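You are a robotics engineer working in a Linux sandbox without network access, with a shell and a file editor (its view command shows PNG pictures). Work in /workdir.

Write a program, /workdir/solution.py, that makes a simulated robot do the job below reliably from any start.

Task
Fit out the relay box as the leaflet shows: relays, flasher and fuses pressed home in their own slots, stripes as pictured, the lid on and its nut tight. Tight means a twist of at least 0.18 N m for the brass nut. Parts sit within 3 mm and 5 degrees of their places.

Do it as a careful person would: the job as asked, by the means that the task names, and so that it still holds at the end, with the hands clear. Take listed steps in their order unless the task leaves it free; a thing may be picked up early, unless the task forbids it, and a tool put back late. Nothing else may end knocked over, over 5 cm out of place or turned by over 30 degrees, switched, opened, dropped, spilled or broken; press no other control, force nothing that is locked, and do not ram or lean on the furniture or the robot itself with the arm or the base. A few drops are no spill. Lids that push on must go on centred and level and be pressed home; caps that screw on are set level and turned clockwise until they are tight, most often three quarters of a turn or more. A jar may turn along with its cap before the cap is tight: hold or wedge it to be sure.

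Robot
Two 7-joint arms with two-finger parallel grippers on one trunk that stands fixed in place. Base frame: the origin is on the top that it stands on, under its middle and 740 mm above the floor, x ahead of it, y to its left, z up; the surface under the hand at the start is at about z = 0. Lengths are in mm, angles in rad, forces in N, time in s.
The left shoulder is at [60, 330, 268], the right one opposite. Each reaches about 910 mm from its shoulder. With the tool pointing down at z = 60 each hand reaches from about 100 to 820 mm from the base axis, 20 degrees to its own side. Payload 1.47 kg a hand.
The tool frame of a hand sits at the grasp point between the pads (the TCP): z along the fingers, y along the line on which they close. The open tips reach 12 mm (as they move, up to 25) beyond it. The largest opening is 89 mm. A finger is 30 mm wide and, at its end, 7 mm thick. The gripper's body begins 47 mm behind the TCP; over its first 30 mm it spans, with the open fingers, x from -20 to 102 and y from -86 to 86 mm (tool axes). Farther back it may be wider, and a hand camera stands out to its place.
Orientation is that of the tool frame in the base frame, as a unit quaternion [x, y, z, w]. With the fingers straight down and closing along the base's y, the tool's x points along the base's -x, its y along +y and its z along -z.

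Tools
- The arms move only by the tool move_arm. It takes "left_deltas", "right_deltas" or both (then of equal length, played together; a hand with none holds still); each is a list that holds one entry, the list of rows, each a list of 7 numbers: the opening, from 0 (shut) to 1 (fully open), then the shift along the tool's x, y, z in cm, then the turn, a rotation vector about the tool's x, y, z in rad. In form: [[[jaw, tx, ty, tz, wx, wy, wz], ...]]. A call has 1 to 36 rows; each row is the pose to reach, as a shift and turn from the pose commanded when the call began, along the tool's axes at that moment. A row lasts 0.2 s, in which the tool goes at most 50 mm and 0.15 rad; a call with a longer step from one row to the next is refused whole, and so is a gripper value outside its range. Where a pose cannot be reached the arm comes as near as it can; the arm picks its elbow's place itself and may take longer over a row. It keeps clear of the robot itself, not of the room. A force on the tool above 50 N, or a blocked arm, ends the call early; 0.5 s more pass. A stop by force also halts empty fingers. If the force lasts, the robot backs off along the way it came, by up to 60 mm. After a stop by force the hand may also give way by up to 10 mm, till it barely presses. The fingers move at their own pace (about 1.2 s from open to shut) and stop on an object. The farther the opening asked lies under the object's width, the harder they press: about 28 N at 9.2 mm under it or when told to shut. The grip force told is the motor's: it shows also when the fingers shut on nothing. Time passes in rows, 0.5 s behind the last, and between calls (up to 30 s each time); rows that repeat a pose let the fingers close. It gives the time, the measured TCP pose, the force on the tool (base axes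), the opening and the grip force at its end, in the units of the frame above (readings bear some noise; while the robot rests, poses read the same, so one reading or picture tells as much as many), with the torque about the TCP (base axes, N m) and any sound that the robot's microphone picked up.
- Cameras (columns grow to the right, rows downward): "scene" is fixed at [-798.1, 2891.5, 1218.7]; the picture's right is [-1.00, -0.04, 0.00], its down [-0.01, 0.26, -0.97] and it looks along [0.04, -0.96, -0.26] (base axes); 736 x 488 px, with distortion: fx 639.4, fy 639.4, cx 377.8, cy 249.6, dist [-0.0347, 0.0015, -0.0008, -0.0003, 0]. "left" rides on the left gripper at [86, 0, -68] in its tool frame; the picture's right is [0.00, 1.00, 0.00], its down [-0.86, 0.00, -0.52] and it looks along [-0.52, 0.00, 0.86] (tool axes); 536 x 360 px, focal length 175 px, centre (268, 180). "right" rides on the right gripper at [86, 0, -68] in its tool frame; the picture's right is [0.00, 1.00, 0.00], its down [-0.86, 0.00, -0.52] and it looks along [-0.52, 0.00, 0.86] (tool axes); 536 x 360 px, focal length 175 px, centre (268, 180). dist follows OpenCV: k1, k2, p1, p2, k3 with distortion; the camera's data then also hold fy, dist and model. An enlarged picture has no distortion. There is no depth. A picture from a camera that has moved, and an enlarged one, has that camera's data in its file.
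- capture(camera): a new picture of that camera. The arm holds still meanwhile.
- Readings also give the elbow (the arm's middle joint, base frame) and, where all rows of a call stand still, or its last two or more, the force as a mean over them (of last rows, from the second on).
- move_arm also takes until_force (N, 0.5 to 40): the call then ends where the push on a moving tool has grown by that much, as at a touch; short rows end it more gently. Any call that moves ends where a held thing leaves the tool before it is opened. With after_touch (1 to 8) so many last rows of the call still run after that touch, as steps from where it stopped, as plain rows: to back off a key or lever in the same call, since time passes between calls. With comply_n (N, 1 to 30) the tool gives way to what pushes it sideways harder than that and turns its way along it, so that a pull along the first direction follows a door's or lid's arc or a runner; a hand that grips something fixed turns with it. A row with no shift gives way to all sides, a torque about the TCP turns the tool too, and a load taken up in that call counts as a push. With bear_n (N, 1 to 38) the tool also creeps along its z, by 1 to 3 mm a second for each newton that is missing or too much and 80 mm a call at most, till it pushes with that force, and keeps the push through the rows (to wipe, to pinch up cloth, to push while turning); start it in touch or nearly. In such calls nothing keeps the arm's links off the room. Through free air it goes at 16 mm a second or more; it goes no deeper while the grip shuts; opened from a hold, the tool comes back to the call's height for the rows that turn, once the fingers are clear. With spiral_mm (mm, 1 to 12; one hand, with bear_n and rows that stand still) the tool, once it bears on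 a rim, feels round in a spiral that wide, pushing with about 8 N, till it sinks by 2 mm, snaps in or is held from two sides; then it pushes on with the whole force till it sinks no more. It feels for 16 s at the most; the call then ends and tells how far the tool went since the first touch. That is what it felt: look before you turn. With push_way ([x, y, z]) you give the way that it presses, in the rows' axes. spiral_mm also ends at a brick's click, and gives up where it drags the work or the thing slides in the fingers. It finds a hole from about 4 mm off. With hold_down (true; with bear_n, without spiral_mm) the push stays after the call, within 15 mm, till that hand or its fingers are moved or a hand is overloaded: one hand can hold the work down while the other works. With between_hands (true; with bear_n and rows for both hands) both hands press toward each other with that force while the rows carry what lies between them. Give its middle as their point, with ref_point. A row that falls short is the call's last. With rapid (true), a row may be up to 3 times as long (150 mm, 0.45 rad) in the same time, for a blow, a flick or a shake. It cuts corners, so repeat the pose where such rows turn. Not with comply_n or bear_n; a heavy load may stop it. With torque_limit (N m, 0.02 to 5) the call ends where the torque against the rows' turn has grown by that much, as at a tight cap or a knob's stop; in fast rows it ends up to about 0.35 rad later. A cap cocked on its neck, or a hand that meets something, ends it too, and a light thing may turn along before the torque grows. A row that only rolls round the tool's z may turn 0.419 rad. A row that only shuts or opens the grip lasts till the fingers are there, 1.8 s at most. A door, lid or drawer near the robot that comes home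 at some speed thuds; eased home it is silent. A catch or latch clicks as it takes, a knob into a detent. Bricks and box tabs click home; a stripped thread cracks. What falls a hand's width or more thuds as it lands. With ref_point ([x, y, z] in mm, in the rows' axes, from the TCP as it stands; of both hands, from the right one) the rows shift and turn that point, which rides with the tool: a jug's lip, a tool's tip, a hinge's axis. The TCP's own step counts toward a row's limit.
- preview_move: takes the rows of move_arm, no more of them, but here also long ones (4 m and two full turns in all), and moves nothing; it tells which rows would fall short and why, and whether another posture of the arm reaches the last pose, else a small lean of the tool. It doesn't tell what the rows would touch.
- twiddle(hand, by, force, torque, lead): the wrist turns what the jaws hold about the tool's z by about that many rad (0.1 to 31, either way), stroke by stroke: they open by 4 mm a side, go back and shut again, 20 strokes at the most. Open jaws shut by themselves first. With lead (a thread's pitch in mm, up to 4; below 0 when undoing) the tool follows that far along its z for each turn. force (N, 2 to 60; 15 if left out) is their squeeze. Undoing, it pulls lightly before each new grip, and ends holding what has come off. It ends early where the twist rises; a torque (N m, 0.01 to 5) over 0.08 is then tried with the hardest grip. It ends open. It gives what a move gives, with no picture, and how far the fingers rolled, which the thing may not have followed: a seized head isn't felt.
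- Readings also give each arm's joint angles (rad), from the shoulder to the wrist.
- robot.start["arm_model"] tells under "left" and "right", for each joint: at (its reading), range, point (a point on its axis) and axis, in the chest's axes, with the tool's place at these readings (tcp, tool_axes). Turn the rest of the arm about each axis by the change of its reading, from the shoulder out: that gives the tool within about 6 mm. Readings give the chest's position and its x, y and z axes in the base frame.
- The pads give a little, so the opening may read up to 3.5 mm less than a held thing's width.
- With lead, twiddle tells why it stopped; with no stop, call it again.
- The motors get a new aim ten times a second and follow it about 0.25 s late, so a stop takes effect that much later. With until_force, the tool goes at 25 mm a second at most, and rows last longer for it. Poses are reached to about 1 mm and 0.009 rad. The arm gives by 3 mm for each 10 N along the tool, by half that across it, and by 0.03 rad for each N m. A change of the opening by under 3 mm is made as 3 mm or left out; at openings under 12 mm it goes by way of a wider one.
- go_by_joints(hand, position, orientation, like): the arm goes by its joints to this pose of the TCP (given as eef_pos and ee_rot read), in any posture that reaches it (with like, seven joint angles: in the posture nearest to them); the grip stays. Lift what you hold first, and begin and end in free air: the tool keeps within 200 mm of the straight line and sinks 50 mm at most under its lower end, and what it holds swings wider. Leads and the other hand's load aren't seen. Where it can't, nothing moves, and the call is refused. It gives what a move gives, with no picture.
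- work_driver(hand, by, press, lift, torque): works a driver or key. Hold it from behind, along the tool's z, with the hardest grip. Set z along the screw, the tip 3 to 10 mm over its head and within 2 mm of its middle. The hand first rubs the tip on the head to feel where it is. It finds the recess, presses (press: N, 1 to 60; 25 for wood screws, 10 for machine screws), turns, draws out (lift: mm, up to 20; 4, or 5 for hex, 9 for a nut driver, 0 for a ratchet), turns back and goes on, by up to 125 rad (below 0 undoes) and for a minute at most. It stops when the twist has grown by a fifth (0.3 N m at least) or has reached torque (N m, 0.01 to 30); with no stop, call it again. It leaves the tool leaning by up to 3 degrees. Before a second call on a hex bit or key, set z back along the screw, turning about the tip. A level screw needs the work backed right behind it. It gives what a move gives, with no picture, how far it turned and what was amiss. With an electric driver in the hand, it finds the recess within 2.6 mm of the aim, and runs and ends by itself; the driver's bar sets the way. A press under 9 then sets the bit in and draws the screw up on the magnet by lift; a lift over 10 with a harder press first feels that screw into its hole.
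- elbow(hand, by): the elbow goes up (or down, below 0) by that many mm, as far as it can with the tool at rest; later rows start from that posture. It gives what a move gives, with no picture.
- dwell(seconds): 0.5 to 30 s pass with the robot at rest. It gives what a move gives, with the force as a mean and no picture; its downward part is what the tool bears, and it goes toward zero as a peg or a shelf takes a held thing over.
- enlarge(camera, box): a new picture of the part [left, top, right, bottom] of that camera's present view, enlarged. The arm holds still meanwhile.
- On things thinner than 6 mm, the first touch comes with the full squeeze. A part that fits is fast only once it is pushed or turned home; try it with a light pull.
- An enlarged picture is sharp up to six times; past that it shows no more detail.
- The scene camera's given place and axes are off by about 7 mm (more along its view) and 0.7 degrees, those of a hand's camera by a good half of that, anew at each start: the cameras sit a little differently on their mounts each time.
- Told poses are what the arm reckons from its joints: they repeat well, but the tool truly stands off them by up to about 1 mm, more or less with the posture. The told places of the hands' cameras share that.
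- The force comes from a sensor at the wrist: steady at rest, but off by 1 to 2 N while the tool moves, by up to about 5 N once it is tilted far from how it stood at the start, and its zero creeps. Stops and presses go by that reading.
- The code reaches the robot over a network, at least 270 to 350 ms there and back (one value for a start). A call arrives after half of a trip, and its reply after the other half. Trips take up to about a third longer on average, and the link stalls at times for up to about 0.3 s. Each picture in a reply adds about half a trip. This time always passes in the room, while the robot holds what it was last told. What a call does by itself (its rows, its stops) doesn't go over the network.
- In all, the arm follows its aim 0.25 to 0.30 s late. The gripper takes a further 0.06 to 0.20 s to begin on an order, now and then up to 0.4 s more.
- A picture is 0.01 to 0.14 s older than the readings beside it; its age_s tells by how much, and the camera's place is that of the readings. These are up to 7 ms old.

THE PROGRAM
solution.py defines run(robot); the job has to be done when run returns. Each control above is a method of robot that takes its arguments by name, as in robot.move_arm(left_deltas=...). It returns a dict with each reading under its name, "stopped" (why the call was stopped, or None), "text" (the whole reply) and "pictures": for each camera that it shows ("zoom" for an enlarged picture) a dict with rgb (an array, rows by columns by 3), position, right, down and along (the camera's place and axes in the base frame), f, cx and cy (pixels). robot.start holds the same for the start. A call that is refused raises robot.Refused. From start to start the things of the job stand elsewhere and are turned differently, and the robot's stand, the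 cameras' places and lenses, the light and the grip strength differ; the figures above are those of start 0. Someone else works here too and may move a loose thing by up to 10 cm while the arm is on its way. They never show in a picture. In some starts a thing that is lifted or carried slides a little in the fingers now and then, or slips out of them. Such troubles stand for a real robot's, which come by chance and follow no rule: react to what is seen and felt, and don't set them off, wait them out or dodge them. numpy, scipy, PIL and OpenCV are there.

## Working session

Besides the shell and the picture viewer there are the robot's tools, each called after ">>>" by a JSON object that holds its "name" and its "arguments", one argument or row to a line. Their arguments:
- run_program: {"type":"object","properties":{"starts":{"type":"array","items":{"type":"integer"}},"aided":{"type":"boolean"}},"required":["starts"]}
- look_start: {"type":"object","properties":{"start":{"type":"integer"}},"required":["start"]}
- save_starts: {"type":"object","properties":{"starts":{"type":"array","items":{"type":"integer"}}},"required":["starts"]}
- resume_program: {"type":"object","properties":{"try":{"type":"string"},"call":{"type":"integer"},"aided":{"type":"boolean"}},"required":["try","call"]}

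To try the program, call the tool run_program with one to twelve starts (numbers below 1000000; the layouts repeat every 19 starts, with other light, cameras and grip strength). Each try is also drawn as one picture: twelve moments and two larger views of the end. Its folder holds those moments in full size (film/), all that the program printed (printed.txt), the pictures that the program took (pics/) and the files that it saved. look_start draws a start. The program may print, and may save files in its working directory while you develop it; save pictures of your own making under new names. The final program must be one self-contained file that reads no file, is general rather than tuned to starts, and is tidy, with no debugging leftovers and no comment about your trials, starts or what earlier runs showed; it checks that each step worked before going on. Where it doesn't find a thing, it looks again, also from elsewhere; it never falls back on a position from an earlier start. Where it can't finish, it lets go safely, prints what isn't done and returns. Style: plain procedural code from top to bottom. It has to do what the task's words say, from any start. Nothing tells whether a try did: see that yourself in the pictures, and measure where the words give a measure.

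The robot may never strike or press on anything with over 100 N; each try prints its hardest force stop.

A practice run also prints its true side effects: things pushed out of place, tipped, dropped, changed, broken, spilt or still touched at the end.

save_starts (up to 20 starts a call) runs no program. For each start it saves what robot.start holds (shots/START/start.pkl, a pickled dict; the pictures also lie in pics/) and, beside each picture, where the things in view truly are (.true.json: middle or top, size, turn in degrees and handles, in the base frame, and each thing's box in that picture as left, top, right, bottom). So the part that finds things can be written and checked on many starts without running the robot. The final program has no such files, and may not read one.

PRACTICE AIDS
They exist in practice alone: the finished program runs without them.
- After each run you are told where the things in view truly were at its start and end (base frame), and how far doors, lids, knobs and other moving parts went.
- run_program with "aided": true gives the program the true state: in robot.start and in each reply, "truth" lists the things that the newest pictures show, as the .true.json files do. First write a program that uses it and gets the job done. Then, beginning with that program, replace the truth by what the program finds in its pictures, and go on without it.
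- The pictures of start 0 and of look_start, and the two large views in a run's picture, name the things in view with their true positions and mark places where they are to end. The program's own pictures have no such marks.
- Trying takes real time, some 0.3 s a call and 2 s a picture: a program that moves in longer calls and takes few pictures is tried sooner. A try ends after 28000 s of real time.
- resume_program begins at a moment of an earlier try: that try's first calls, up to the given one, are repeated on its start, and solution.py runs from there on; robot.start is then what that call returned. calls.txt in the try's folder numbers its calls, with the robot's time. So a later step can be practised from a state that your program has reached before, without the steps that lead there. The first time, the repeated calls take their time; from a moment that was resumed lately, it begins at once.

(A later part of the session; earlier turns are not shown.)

```bash
cd /workdir && wc -l dev/p*.py solution.py && cat dev/build.sh && cat dev/x5.py
```

```text
    81 dev/p1_head.py
   255 dev/p2_models.py
   224 dev/p3_fit.py
   235 dev/p4_find.py
   267 dev/p5_move.py
   169 dev/p6_look.py
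   152 dev/p7_plan.py
   375 dev/p8_work.py
  1858 solution.py
  3616 total
#!/bin/bash
cd /workdir/dev; if [ "$1" = final ]; then cat p[1-8]_*.py > ../solution.py; else cat p[1-8]_*.py debug.py $1 > ../solution.py; fi; python3 -c "import sys;sys.path.insert(0,'/workdir');import solution" && wc -l ../solution.py

# drop test: each part is let go once, somewhere on its way
PLUGS = [PLUGS[0], PLUGS[3], PLUGS[4], PLUGS[5]]
DROPPED = set()
_follow = follow
def follow(hand, path, opening=None):
    held = S["held"][hand]
    if held and held["kind"] not in DROPPED:
        rng = np.random.default_rng(int(S["reading"]["time_s"] * 10))
        caller = [f.name for f in traceback.extract_stack()]
        if "approach" in caller or rng.random() < 0.5:
            DROPPED.add(held["kind"])
            k = min(len(path), 1 + int(rng.random() * 1.25 * len(path)))
            _follow(hand, path[:k])
            note('*DROP', held["kind"], toolstr(tcp(hand)))
            S["opening"][hand] = held["width"] + 8
            play(hand, [S["aim"][hand]] * 3)
            S["opening"][hand] = 0
            play(hand, [S["aim"][hand]])
            if k == len(path): return
            path = path[k:]
    _follow(hand, path, opening)
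```

```bash
cd /workdir && cat dev/p1_head.py dev/p2_models.py dev/p3_fit.py
```

```text
"""Fits out the relay box: relays, flasher, fuses, lid and nut, in the leaflet's order.

Lengths are in mm.  Poses are 4 x 4 matrices in the base frame.  Each hand camera is first
calibrated on the box's deck; parts are then measured by fitting their edges in the pictures.
"""
import cv2
import numpy as np
from numpy.linalg import inv, norm
from scipy.optimize import least_squares
from scipy.spatial.transform import Rotation

HANDS = ("left", "right")
S = {}


class Trouble(Exception):
    """A step did not work out."""


# ---------------------------------------------------------------- poses

def pose(R=np.eye(3), p=(0, 0, 0)):
    T = np.eye(4)
    T[:3, :3], T[:3, 3] = R, p
    return T


def shift(x=0.0, y=0.0, z=0.0):
    return pose(p=(x, y, z))


def spin(w):
    return cv2.Rodrigues(np.array(w, float))[0]


def turn(axis, degrees):
    return pose(spin(np.eye(3)["xyz".index(axis)] * np.radians(degrees)))


def rotvec(T):
    return Rotation.from_matrix(T[:3, :3]).as_rotvec()


def small(v):
    """The pose of a shift and a rotation vector."""
    return pose(spin(v[3:6]), v[:3])


def apply(T, points):
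    return np.asarray(points, float) @ T[:3, :3].T + T[:3, 3]


def unit(v):
    return v / np.maximum(norm(v, axis=-1, keepdims=True), 1e-9)


def wrapped(degrees):
    return (degrees + 180) % 360 - 180


def grid(*axes):
    return np.array(np.meshgrid(*axes, indexing="ij"), float).reshape(len(axes), -1).T


def span(reach, step):
    return np.arange(-(reach // step), reach // step + 1) * step


def heading(T):
    return np.degrees(np.arctan2(T[1, 0], T[0, 0]))


def lean(T):
    """How far a tool leans from pointing straight down (degrees)."""
    return np.degrees(np.arccos(np.clip(-T[2, 2], -1, 1)))


def down(p, yaw=0.0, pitch=0.0):
    """Tool pointing down at p; at yaw 0 its camera is on the robot's side."""
    return shift(*p) @ turn("z", yaw) @ turn("y", 180 + pitch)


# ---------------------------------------------------------------- shapes
# An edge sample is a row: point, direction, the normals of its two faces, the way to its
# brighter side (if known), its weight, whether it lies on a smoothly curved face, and the
# radius to which it is rounded.  A block is a pair of a pose and half sizes.

def edge(a, b, n1, n2, brighter=(0, 0, 0), weight=1.0, smooth=0, radius=0.0):
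    a, b = np.array(a, float), np.array(b, float)
    length = norm(b - a)
    count = int(np.clip(round(length / 2.5), 1, 16))
    used = max(0.3, 1 - (1.6 + radius) / length)
    centre = (a + b) / 2 - radius * np.add(n1, n2)
    return [[*(centre + (b - a) * used * ((k + 0.5) / count - 0.5)), *unit(b - a),
             *n1, *n2, *brighter, weight, smooth, radius] for k in range(count)]


def sides(outline):
    """Ends and outward normal of each side of an anticlockwise outline."""
    corners = np.c_[outline, np.zeros(len(outline))]
    return [(a, b, unit(np.cross(b - a, (0, 0, 1))))
            for a, b in zip(corners, np.roll(corners, -1, 0))]


def cuboid(length, width, height, radius):
    up, rows, walls = np.array([0.0, 0, 1]), [], sides(oblong(0, 0, length, width))
    for (a, b, n), (_, _, before) in zip(walls, walls[-1:] + walls):
        rows += edge(a, b, n, -up, radius=radius)
        rows += edge(a + height * up, b + height * up, n, up, radius=radius)
        rows += edge(a, a + height * up, n, before, radius=radius)
    return rows


def lathe(profile, count=30):
    """A round body from its profile: radius and height, from the bottom outward and up."""
    corners = np.insert(np.array(profile, float), 1, 0, axis=1)
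    normals = unit(np.cross((0, 1, 0), np.diff(corners, axis=0)))
    step, rows = turn("z", 360 / count), []
    for corner, below, above in zip(corners[1:], normals, normals[1:]):
        rows += edge(corner - (0, 0.5, 0), corner + (0, 0.5, 0), below, above,
                     weight=corner[0] / 13)
    for a, b, n in zip(corners, corners[1:], normals):
        if b[2] - a[2] > 2.5:
            beside = [apply(turn("z", side * 180 / count), n) for side in (-1, 1)]
            rows += edge(a, b, *beside, smooth=1)
    return [row for k in range(count) for row in moved(np.linalg.matrix_power(step, k), rows)]


def mark(outline, z, shade, weight=1.0, face=1):
    """A flat mark; shade is 1 if it is brighter than its ground, -1 if darker, 0 if either."""
    up = np.array([0.0, 0, 1])
    return [row for a, b, n in sides(outline)
            for row in edge(a + z * up, b + z * up, face * up, face * up, -shade * n, weight)]


def oblong(x, y, length, width):
    return np.array([(-1, -1), (1, -1), (1, 1), (-1, 1)]) * (length / 2, width / 2) + (x, y)


def circle(radius, count=32):
    angles = np.arange(count) * 2 * np.pi / count
    return radius * np.c_[np.cos(angles), np.sin(angles)]


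def moved(T, rows):
    rows = np.array(rows, float)
    rows[:, :15] = (rows[:, :15].reshape(-1, 3) @ T[:3, :3].T).reshape(-1, 15)
    rows[:, :3] += T[:3, 3]
    return list(rows)


def block(x, y, z):
    """A block from its ranges along the three axes."""
    ranges = np.sort(np.array([x, y, z], float), axis=1)
    return shift(*ranges.mean(1)), (ranges[:, 1] - ranges[:, 0]) / 2


def placed(T, blocks):
    return [(T @ B, half) for B, half in blocks]


# The box's frame: origin on the deck at the stud, x toward the relays.
DECK_HEIGHT, STUD_LENGTH, BOARD_HEIGHT = 58.0, 68.0, 12.0
RELAY_SEATS = [shift(29, 46 * (1.5 - k)) for k in range(4)]
FUSE_SEATS = [shift(-22, 29 * (2.5 - k)) for k in range(6)]
LID_SEAT, NUT_SEAT = shift(z=43), shift(z=53)
RELAY_PINS = [(8.5, 0, 1), (0, 8.5, 0), (0, -8.5, 0), (-8.5, 0, 0)]
FLASHER_PINS = [(8, 0, 1), (-3, 8, 0), (-3, -8, 0)]


def deck_shape():
    marks = []
    for seat in FUSE_SEATS:
        x, y = seat[:2, 3]
        marks += [(oblong(x, y, 27.1, 3.9), -1), (oblong(x - 25, y, 11.2, 24.2), 1)]
    for seat, pins in zip(RELAY_SEATS, [RELAY_PINS] * 3 + [FLASHER_PINS]):
        x, y = seat[:2, 3]
        marks.append((oblong(x + 19, y, 4.2, 22.2), 1) if pins is RELAY_PINS
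                     else (oblong(x + 19, y, 4.2, 12), -1))
        marks += [(oblong(x + dx, y + dy, *((3.9, 9.1) if across else (9.1, 3.9))), -1)
                  for dx, dy, across in pins]
    rows = mark(oblong(0, 0, 108, 188), 0, 1, 0.5)
    drawing = np.zeros((4 * 106, 4 * 182), "f4")
    for corners, shade in marks:
        rows += mark(corners, 0, shade, 1 if shade > 0 else 0.6)
        corners = (corners[:, ::-1] + (91, 53)) * 4
        cv2.fillConvexPoly(drawing, corners.round().astype(int), 0.4 if shade > 0 else -1)
    return {"edges": np.array(rows), "solid": [block((-3, 3), (-3, 3), (0, STUD_LENGTH))],
            "drawing": drawing}


def blade(width, length):
    """A flat blade that hangs from the origin, in the x-z plane."""
    w = width / 2
    outline = [(-w, 0), (-w, 1.8 - length), (1.5 - w, -length), (w - 1.5, -length),
               (w, 1.8 - length), (w, 0)]
    rows = [row for a, b, n in sides(outline)[:-1]
            for row in edge(a, b, (0, 0, 1), (0, 0, -1))]
    return moved(turn("x", 90), rows)


def round_solid(radius, low, high):
    B, half = block((-0.92 * radius, 0.92 * radius), (-0.38 * radius, 0.38 * radius), (low, high))
    return [(turn("z", angle) @ B, half) for angle in (0, 45, 90, 135)]


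def pinch(T, width, cover, along_x=0.0, along_z=0.0):
    """A way to grip: across the y of T, with the pads reaching cover mm all round a spot."""
    spots = grid(np.linspace(-along_x, along_x, 5), [0], np.linspace(-along_z, along_z, 9))
    return {"T": T, "width": width, "cover": cover, "spots": spots}


def round_pinches(z, width, cover, along_z):
    return [pinch(shift(z=z) @ turn("z", angle), width, cover, 0, along_z)
            for angle in range(0, 180, 30)]


# A part's frame has its origin in the middle of the face that it is seated on, and the box's
# axes once it is home.  Its rests are the ways in which it can lie, each with the turn about
# the vertical after which it looks the same; its twins are the turns that leave it unchanged.
# To be fitted it is held from above, "bite" mm deep, with the tool at one of its "holds".
# Where it has to be set down for a better grip, it is left in one of its "layings".
UPRIGHT, INVERTED, LYING = np.eye(4), turn("x", 180), turn("x", 90)


def fuse_shape():
    rows = cuboid(29.2, 8.7, 21.6, 0.8)
    for x in (-8.1, 8.1):
        rows += moved(shift(x), blade(8.2, 12.7))
    body = block((-14.6, 14.6), (-4.45, 4.45), (0, 21.6))
    return {"edges": np.array(rows), "half": (14.6, 4.45), "height": 21.6, "pins": 12.7,
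            "solid": [body], "blocks": [body, block((-12.2, 12.2), (-0.5, 0.5), (-12.7, 0))],
            "rests": [(UPRIGHT, 180), (INVERTED, 180), (turn("y", 90), 360)]
            + [(turn("x", tilt), 360) for tilt in (55, 90, 125)]
            + [(turn("y", roll) @ LYING, 360) for roll in (-30, 30)],
            "twins": (0, 180), "holds": (0, 180), "bite": 11, "round": False,
            "pinches": [pinch(shift(z=10.8), 8.7, 4, 10, 6.5),
                        pinch(shift(z=10.8) @ turn("z", 90), 29.2, 3.3, 0.8, 7.3),
                        pinch(shift(z=4.45) @ LYING, 34.3, 2.8)],
            "layings": [LYING, turn("x", -90)]}


def plug_shape(rows, half, height, pins, solid, step):
    for x, y, across in pins:
        rows += moved(shift(x, y) @ turn("z", 90 * across), blade(6.3, 11.3))
    centre = shift(z=height / 2)
    pinches = (round_pinches(height / 2, 2 * half, 5, 11) if step < 90 else
               [pinch(centre @ turn("z", angle), 2 * half, 5, 8, 8) for angle in (0, 90)])
    lying = [LYING @ turn("z", roll) for roll in range(0, 360, step)]
    return {"edges": np.array(rows), "half": (half, half), "height": height, "pins": 11.0,
            "solid": solid, "blocks": solid + [block((-11.7, 9), (-9, 9), (-11, 0))],
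            "rests": [(rest, 360) for rest in (UPRIGHT, INVERTED, *lying)],
            "twins": (0,), "holds": range(0, 360, step), "bite": 12, "round": step < 90,
            "pinches": pinches, "layings": lying}


def relay_shape():
    rows = cuboid(27.8, 27.8, 26.1, 1.3) + mark(oblong(10, 0, 4.3, 22.2), 26.1, 1, 2)
    return plug_shape(rows, 14, 26, RELAY_PINS, [block((-14, 14), (-14, 14), (0, 26))], 90)


def flasher_shape():
    rows = lathe([(0, 0), (14.85, 0), (14.7, 29.8), (13, 32), (0, 32)])
    rows += mark(oblong(8, 0, 4, 12), 32, -1, 3)
    return plug_shape(rows, 14.8, 32, FLASHER_PINS, round_solid(14.8, 0, 32), 45)


def nut_shape():
    rows = lathe([(0, 0), (7.2, 0), (7.2, 5), (13.3, 5), (13.3, 14.2), (12.9, 15), (0, 15)])
    rows += mark(circle(3.9, 16), 15, 0) + mark(circle(3.9, 16), 0, 0, face=-1)
    solid = round_solid(13.3, 5, 15) + round_solid(7.2, 0, 5)
    return {"edges": np.array(rows), "half": (13.3, 13.3), "height": 15.0, "pins": 0.0,
            "solid": solid, "blocks": solid,
            "rests": [(UPRIGHT, 1), (INVERTED, 1)]
            + [(turn("x", tilt), 360) for tilt in (30, 60, 90, 120, 150)],
            "twins": range(0, 360, 30), "holds": range(0, 360, 30), "bite": 12.5, "round": True,
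            "pinches": round_pinches(10, 26.6, 3, 2) + round_pinches(2.5, 14.4, 2, 0.5)
            + [pinch(shift(z=7.5) @ LYING, 15, 4, 3, 3)],
            "layings": [UPRIGHT]}


def lid_shape():
    """The lid is told by its handle; the clear cover hangs 52 mm below that."""
    rows = moved(shift(z=-4), cuboid(40, 79.4, 14, 2.5)) + mark(circle(3.9, 16), 10, 0, 2)
    handle = block((-20, 20), (-40, 40), (0, 10))
    return {"edges": np.array(rows), "half": (20, 40), "height": 10.0, "pins": 52.0,
            "solid": [handle], "blocks": [handle, block((-59, 59), (-99, 99), (-52, 0))],
            "rests": [(UPRIGHT, 180)] + [(turn(axis, tilt), 360) for axis in "xy"
                                         for tilt in (25, 45)],
            "twins": (0, 180), "holds": (90, 270), "bite": 8.5, "round": False,
            "pinches": [], "layings": [UPRIGHT]}


def leaflet_shape():
    """The leaflet's leaning face, from the middle of its foot."""
    face = turn("y", -70)
    return {"edges": np.array(moved(face, mark(oblong(141, 0, 282, 420), 0, 0))), "solid": [],
            "blocks": placed(face, [block((0, 282), (-210, 210), (-60, 0))])}


DECK, FUSE, RELAY, FLASHER = deck_shape(), fuse_shape(), relay_shape(), flasher_shape()
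NUT, LID, LEAFLET = nut_shape(), lid_shape(), leaflet_shape()

# What the box stands on and is made of, in its own frame.
BOARD = block((-170, 100), (-370, 370), (-58, -46))
RACKS = [block((-135, -85), (130, 350), (-46, -28)), block((-10, 40), (132, 350), (-46, -28))]
HOUSING = [block((-68, 68), (-115, 115), (-46, -36)), block((-59, 59), (-99, 99), (-36, -6)),
           block((-8, 8), (-115, 115), (-36, -14)), block((-54, 54), (-94, 94), (-6, 0))]
CLUTTER = [block((-250, 250), (side * 412, side * 900), (-58, 2)) for side in (-1, 1)]
TABLE = block((-2000, 2000), (-2000, 2000), (-100, 0))
UNSEEN = block((-2000, 2000), (-2000, 2000), (0, 70))
PEDESTALS = [*placed(shift(60, 330), round_solid(65, 0, 270)),
             *placed(shift(60, -330), round_solid(65, 0, 270)),
             *round_solid(45, 0, 50), block((-90, 15), (-15, 15), (0, 900))]

# Each kind of part: its shape and its paint, as hue, hue tolerance, least and most
# saturation, and least and most brightness (the deck's is 1).
KINDS = {"black relay": (RELAY, (0, 999, -1, 0.6, -1, 0.42)),
         "purple relay": (RELAY, (321, 20, 0.2, 2, 0.3, 2)),
         "flasher": (FLASHER, (0, 999, -1, 0.13, 0.9, 2)),
         "green fuse": (FUSE, (130, 12, 0.33, 2, 0.45, 2)),
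         "orange fuse": (FUSE, (21, 8, 0.3, 2, 0.6, 2)),
         "yellow fuse": (FUSE, (54, 9, 0.25, 2, 0.6, 2)),
         "blue fuse": (FUSE, (222, 14, 0.42, 2, 0.62, 2)),
         "red fuse": (FUSE, (-2, 11, 0.3, 2, 0.55, 2)),
         "lid": (LID, (0, 999, -1, 0.1, 0.25, 0.62)),
         "nut": (NUT, (41, 6.5, 0.55, 2, 0.25, 2))}
# How brass looks where it mirrors the light.
GLARE = (0, 999, -1, 0.47, 1.33, 9)

# The leaflet's steps, with the seats counted from its left.
PLUGS = [*zip(["black relay", "black relay", "purple relay", "flasher"], RELAY_SEATS),
         *zip(["green fuse", "orange fuse", "yellow fuse", "blue fuse", "yellow fuse", "red fuse"],
              FUSE_SEATS)]

NUT_TORQUE = 0.27

# ---------------------------------------------------------------- fitting shapes to pictures

def make_view(picture, hand):
    axes = np.array([picture["right"], picture["down"], picture["along"]]).T
    rgb = np.ascontiguousarray(picture["rgb"])
    tone = cv2.GaussianBlur(255 * (rgb.astype("f4") / 255) ** 0.7, (0, 0), 0.8)
    return {"hand": hand, "rgb": rgb, "tone": tone, "f": picture["f"], "hide": [], "cache": {},
            "centre": np.array([picture["cx"], picture["cy"]]) - 0.5,
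            "told": pose(Rotation.from_matrix(axes).as_matrix(), picture["position"])}


def camera(view):
    return view["told"] @ S["mount_error"][view["hand"]]


def project(view, M, points):
    """Pixels of points whose frame has the pose M in the camera's."""
    c = apply(M, points)
    return c[..., :2] / np.maximum(c[..., 2:], 1) * view["f"] + view["centre"]


def sample(image, pixels):
    flat = pixels.astype("f4").reshape(len(pixels), -1, 2)
    values = cv2.remap(image, flat, None, cv2.INTER_LINEAR, borderMode=cv2.BORDER_REPLICATE)
    return values.reshape(pixels.shape[:-1] + image.shape[2:])


def in_picture(view, pixels, border=3):
    return ((pixels > border) & (pixels < np.array(view["rgb"].shape[1::-1]) - border)).all(-1)


def stacked(blocks):
    return np.array([B for B, _ in blocks]), np.array([half for _, half in blocks])


def hidden(points, eye, blocks, grow=0.0):
    """Which points have one of the blocks between them and the eye."""
    if not blocks:
        return np.zeros(len(points), bool)
    B, half = stacked(blocks)
    start, half = (points - B[:, None, :3, 3]) @ B[:, :3, :3], half[:, None] + grow
    way = (eye - points) @ B[:, :3, :3] + 1e-9
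    a, b = (-half - start) / way, (half - start) / way
    return (np.minimum(a, b).max(2).clip(0) < np.maximum(a, b).min(2).clip(max=1)).any(0)


def outline(view, shape, T):
    """The shape's edge samples that the view shows: points, pixels, normals, signs, weights."""
    M = inv(camera(view)) @ T
    eye, rows = inv(M)[:3, 3], shape["edges"]
    ray = unit(eye - rows[:, :3])
    first, second = (rows[:, 6:9] * ray).sum(1), (rows[:, 9:12] * ray).sum(1)
    crease = (first > 0) & (second > 0) & (np.abs(first - second) > 1e-6)
    keep = (np.maximum(first, second) > 0) & ~(crease & (rows[:, 16] > 0))
    keep &= np.abs((rows[:, 3:6] * ray).sum(1)) < 0.93
    rows, crease, ray = rows[keep], crease[keep], ray[keep]
    outward, grazed = unit(rows[:, 6:9] + rows[:, 9:12]), unit(np.cross(rows[:, 3:6], ray))
    grazed *= np.sign((grazed * outward).sum(1, keepdims=True))
    points = rows[:, :3] + rows[:, 17:] * np.where(crease[:, None], outward, grazed)
    pixels = project(view, M, points)
    keep = in_picture(view, pixels) & ~hidden(points, eye, shape["solid"], -0.8)
    keep &= ~hidden(apply(T, points), apply(T, eye), view["hide"], -0.8)
    rows, crease, points, pixels = rows[keep], crease[keep], points[keep], pixels[keep]
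    normals = unit(project(view, M, points + 0.1 * rows[:, 3:6]) - pixels)[:, ::-1] * (1, -1)
    bright = project(view, M, points + 0.1 * rows[:, 12:15]) - pixels
    signs = np.sign((bright * normals).sum(1).round(9))
    return points, pixels, normals, signs, rows[:, 15] * np.where(crease, 0.4, 1)


def edge_offsets(view, pixels, normals, signs, reach):
    """How far along each normal the picture's edge lies (pixels), and how clear it is (0..1)."""
    steps = np.arange(-np.ceil(reach) - 1, np.ceil(reach) + 1.1, 0.5)
    line = pixels[:, None] + steps[:, None] * normals[:, None]
    along = (normals[:, ::-1] * (1, -1))[:, None]
    profile = sum(sample(view["tone"], line + k * along) for k in (-3, -1.5, 0, 1.5, 3)) / 5
    slope, steps = profile[:, 3:] - profile[:, :-3], steps[1:-2] + 0.25
    strength = norm(slope, axis=2) * (signs[:, None] * slope.sum(2) >= 0)
    left, mid, right = strength[:, :-2], strength[:, 1:-1], strength[:, 2:]
    peak = (mid >= left) & (mid > right)
    merit = peak * np.sqrt(mid) * np.exp(-0.7 * (steps[1:-1] / reach) ** 2)
    at = np.arange(len(pixels)), merit.argmax(1)
    bend = np.minimum(left[at] - 2 * mid[at] + right[at], -1e-6)
    offsets = steps[1:-1][at[1]] + 0.25 * np.clip((left[at] - right[at]) / bend, -1, 1)
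    return offsets, peak[at] * np.clip((mid[at] - 3) / 9, 0, 1)


def matches(view, shape, T, reach):
    """Edge samples, with the pixels where the picture has them; reach is in mm."""
    points, pixels, normals, signs, weight = outline(view, shape, T)
    scale = view["f"] / max(20, (inv(camera(view)) @ T)[2, 3])
    if not len(points):
        return points, pixels, normals, weight, weight, scale
    offsets, clear = edge_offsets(view, pixels, normals, signs, max(1.5, reach * scale))
    return points, pixels + offsets[:, None] * normals, normals, weight, clear, scale


def refine(views, shape, T, spread, axes=None, least=15, reaches=(2.5, 2, 1.5, 1, 0.7, 0.5, 0.5)):
    """Fits the pose; spread tells how far it may be off (mm and degrees), in the frame axes.

    Gives the pose and the share of its edges that the pictures bear out, counting at least
    so many edge samples.
    """
    prior, D = T, inv(shift(*T[:3, 3]) if axes is None else axes) @ T
    Q = np.kron(np.eye(2), D[:3, :3])
    Q[:3, 3:] = np.cross(D[:3, 3], D[:3, :3].T).T
    stiffness = Q.T / (np.array(spread) * np.r_[1, 1, 1, np.radians([1, 1, 1])]) ** 2 @ Q
    for reach in reaches:
        found = [(view, matches(view, shape, T, reach)) for view in views]
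        for _ in range(2):
            off = inv(prior) @ T
            H, g = stiffness, -stiffness @ np.r_[off[:3, 3], rotvec(off)]
            borne = total = 1e-9
            for view, (points, pixels, normals, weight, clear, scale) in found:
                M = inv(camera(view)) @ T
                c = apply(M, points)
                miss = ((pixels - project(view, M, points)) * normals).sum(1) / scale
                pull = np.c_[normals, -(normals * c[:, :2]).sum(1) / c[:, 2]]
                pull = (pull * (view["f"] / scale / c[:, 2:])) @ M[:3, :3]
                J = np.c_[pull, np.cross(points, pull)]
                w = weight * clear / (1 + (miss / max(0.4 * reach, 0.5 / scale)) ** 2) / 0.3
                H, g = H + (J.T * w) @ J, g + (J.T * w) @ miss
                borne += (weight * clear * np.exp(-(miss / max(0.5, 1.2 / scale)) ** 2)).sum()
                total += weight.sum()
            T = T @ small(np.linalg.solve(H, g))
    return T, borne / max(total, least)


def edge_maps(view, slack):
    """For eight directions, how clear an edge there is within slack pixels of each pixel."""
    slack = int(np.clip(round(slack), 1, 12))
    cache = view["cache"]
    if slack not in cache:
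        tone = cv2.GaussianBlur(view["tone"], (0, 0), 0.5 + 0.15 * slack)
        gx, gy = (cv2.Sobel(tone, cv2.CV_32F, 1 - k, k) / 8 for k in (0, 1))
        xx, xy, yy = (gx * gx).sum(2), (gx * gy).sum(2), (gy * gy).sum(2)
        angle, size = 0.5 * np.arctan2(2 * xy, xx - yy), np.sqrt(xx + yy)
        size = np.clip((size - 1.5) / 4, 0, 1) * (size > 0.8 * cv2.dilate(size, np.ones((5, 5))))
        disc = cv2.getStructuringElement(cv2.MORPH_ELLIPSE, (2 * slack + 1,) * 2)
        maps = [cv2.dilate((size * np.cos(angle - k * np.pi / 8) ** 16).astype("f4"), disc)
                for k in range(8)]
        cache[slack] = np.uint8([255 * cv2.GaussianBlur(m, (0, 0), 0.6 * slack) for m in maps])
    return cache[slack]


def sweep(views, shape, T, offsets, slack):
    """How well the shape's edges are borne out when it is shifted by each of the offsets."""
    borne, total = np.zeros(len(offsets)), 0
    for view in views:
        points, _, normals, _, weight = outline(view, shape, T)
        M = inv(camera(view))
        maps = edge_maps(view, slack * view["f"] / max(20, (M @ T)[2, 3]))
        pixels = project(view, M, apply(T, points) + offsets[:, None])
        u, v = np.rint(pixels).astype(int).transpose(2, 0, 1)
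        way = np.rint(np.arctan2(normals[:, 1], normals[:, 0]) * 8 / np.pi).astype(int) % 8
        found = maps[way, v.clip(0, maps.shape[1] - 1), u.clip(0, maps.shape[2] - 1)]
        borne += (found * in_picture(view, pixels, 0)) @ weight / 255
        total += weight.sum()
    return borne / max(total, 15)


def slid(views, shape, T, offsets, slack=1.2):
    """The best of the shifted poses, after its score."""
    scores = sweep(views, shape, T, offsets, slack)
    return scores.max(), shift(*offsets[scores.argmax()]) @ T


def best(guesses, count):
    return [T for _, T in sorted(guesses, key=lambda guess: -guess[0])[:count]]


def plan_view(view, T, xs, ys):
    """The picture laid onto the x-y plane of T (rows along x), and where it has pixels."""
    points = np.c_[grid(xs, ys), np.zeros(len(xs) * len(ys))].reshape(len(xs), len(ys), 3)
    pixels = project(view, inv(camera(view)) @ T, points)
    return sample(view["rgb"], pixels), in_picture(view, pixels, 1)


def match_deck(view, T, reach, step):
    """The deck's best match within reach of T, at T's heading and height."""
    rows, columns = 2 * int(53 / step) + 1, 2 * int(91 / step) + 1
    drawing = cv2.resize(DECK["drawing"], (columns, rows), interpolation=cv2.INTER_AREA)
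    n = int(reach / step)
    xs, ys = ((np.arange(size + 2 * n) - size // 2 - n) * step for size in (rows, columns))
    rgb, valid = plan_view(view, T, xs, ys)
    grey = rgb.astype("f4").mean(2)
    detail = (grey - cv2.GaussianBlur(grey, (0, 0), 6 / step)) * valid + 1e-3 * grey
    drawing = cv2.GaussianBlur(drawing - cv2.GaussianBlur(drawing, (0, 0), 6 / step), (0, 0), 0.7)
    _, score, _, (j, i) = cv2.minMaxLoc(cv2.matchTemplate(detail, drawing, cv2.TM_CCOEFF_NORMED))
    return T @ shift((i - n) * step, (j - n) * step), score


def calibrate(hand, views, box):
    """Finds how the hand's camera sits on its mount, and the box, from views of the deck."""
    sigma = np.r_[5, 5, 5, [0.01] * 3, 20, 20, 0.2, 0.1,
                  np.tile([0.4, 0.4, 0.4, 0.001, 0.001, 0.001], len(views))]
    found, whites = [], []
    for view in views:
        T = max((match_deck(view, shift(z=z) @ box, 20, 1.0) for z in span(12, 2)),
                key=lambda match: match[1])[0]
        T, score = refine([view], DECK, T, (9, 9, 9, 1, 1, 1),
                          reaches=(1.5, 1.2, 1, 0.8, 0.5, 0.5))
        if score < 0.5:
            raise Trouble("the box's deck is not plain in the %s camera" % hand)
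        found.append(matches(view, DECK, T, 0.5))
        rgb, valid = plan_view(view, T, span(50, 2), span(90, 2))
        whites.append(np.median(rgb[valid], axis=0))
    S["white"][hand] = np.median(whites, axis=0)

    def residuals(x):
        T = box @ small([*x[6:9], 0, 0, x[9]])
        out = [x / sigma]
        for k, (view, (points, pixels, normals, weight, clear, _)) in enumerate(zip(views, found)):
            M = inv(view["told"] @ small(x[10 + 6 * k:16 + 6 * k]) @ small(x[:6])) @ T
            miss = ((project(view, M, points) - pixels) * normals).sum(1)
            out.append(weight * clear * miss)
        return np.concatenate(out)

    x = np.zeros(len(sigma))
    S["mount_error"][hand] = np.eye(4)
    x = least_squares(residuals, x, x_scale=sigma).x
    S["mount_error"][hand] = small(x[:6])
    return box @ small([*x[6:9], 0, 0, x[9]])
```

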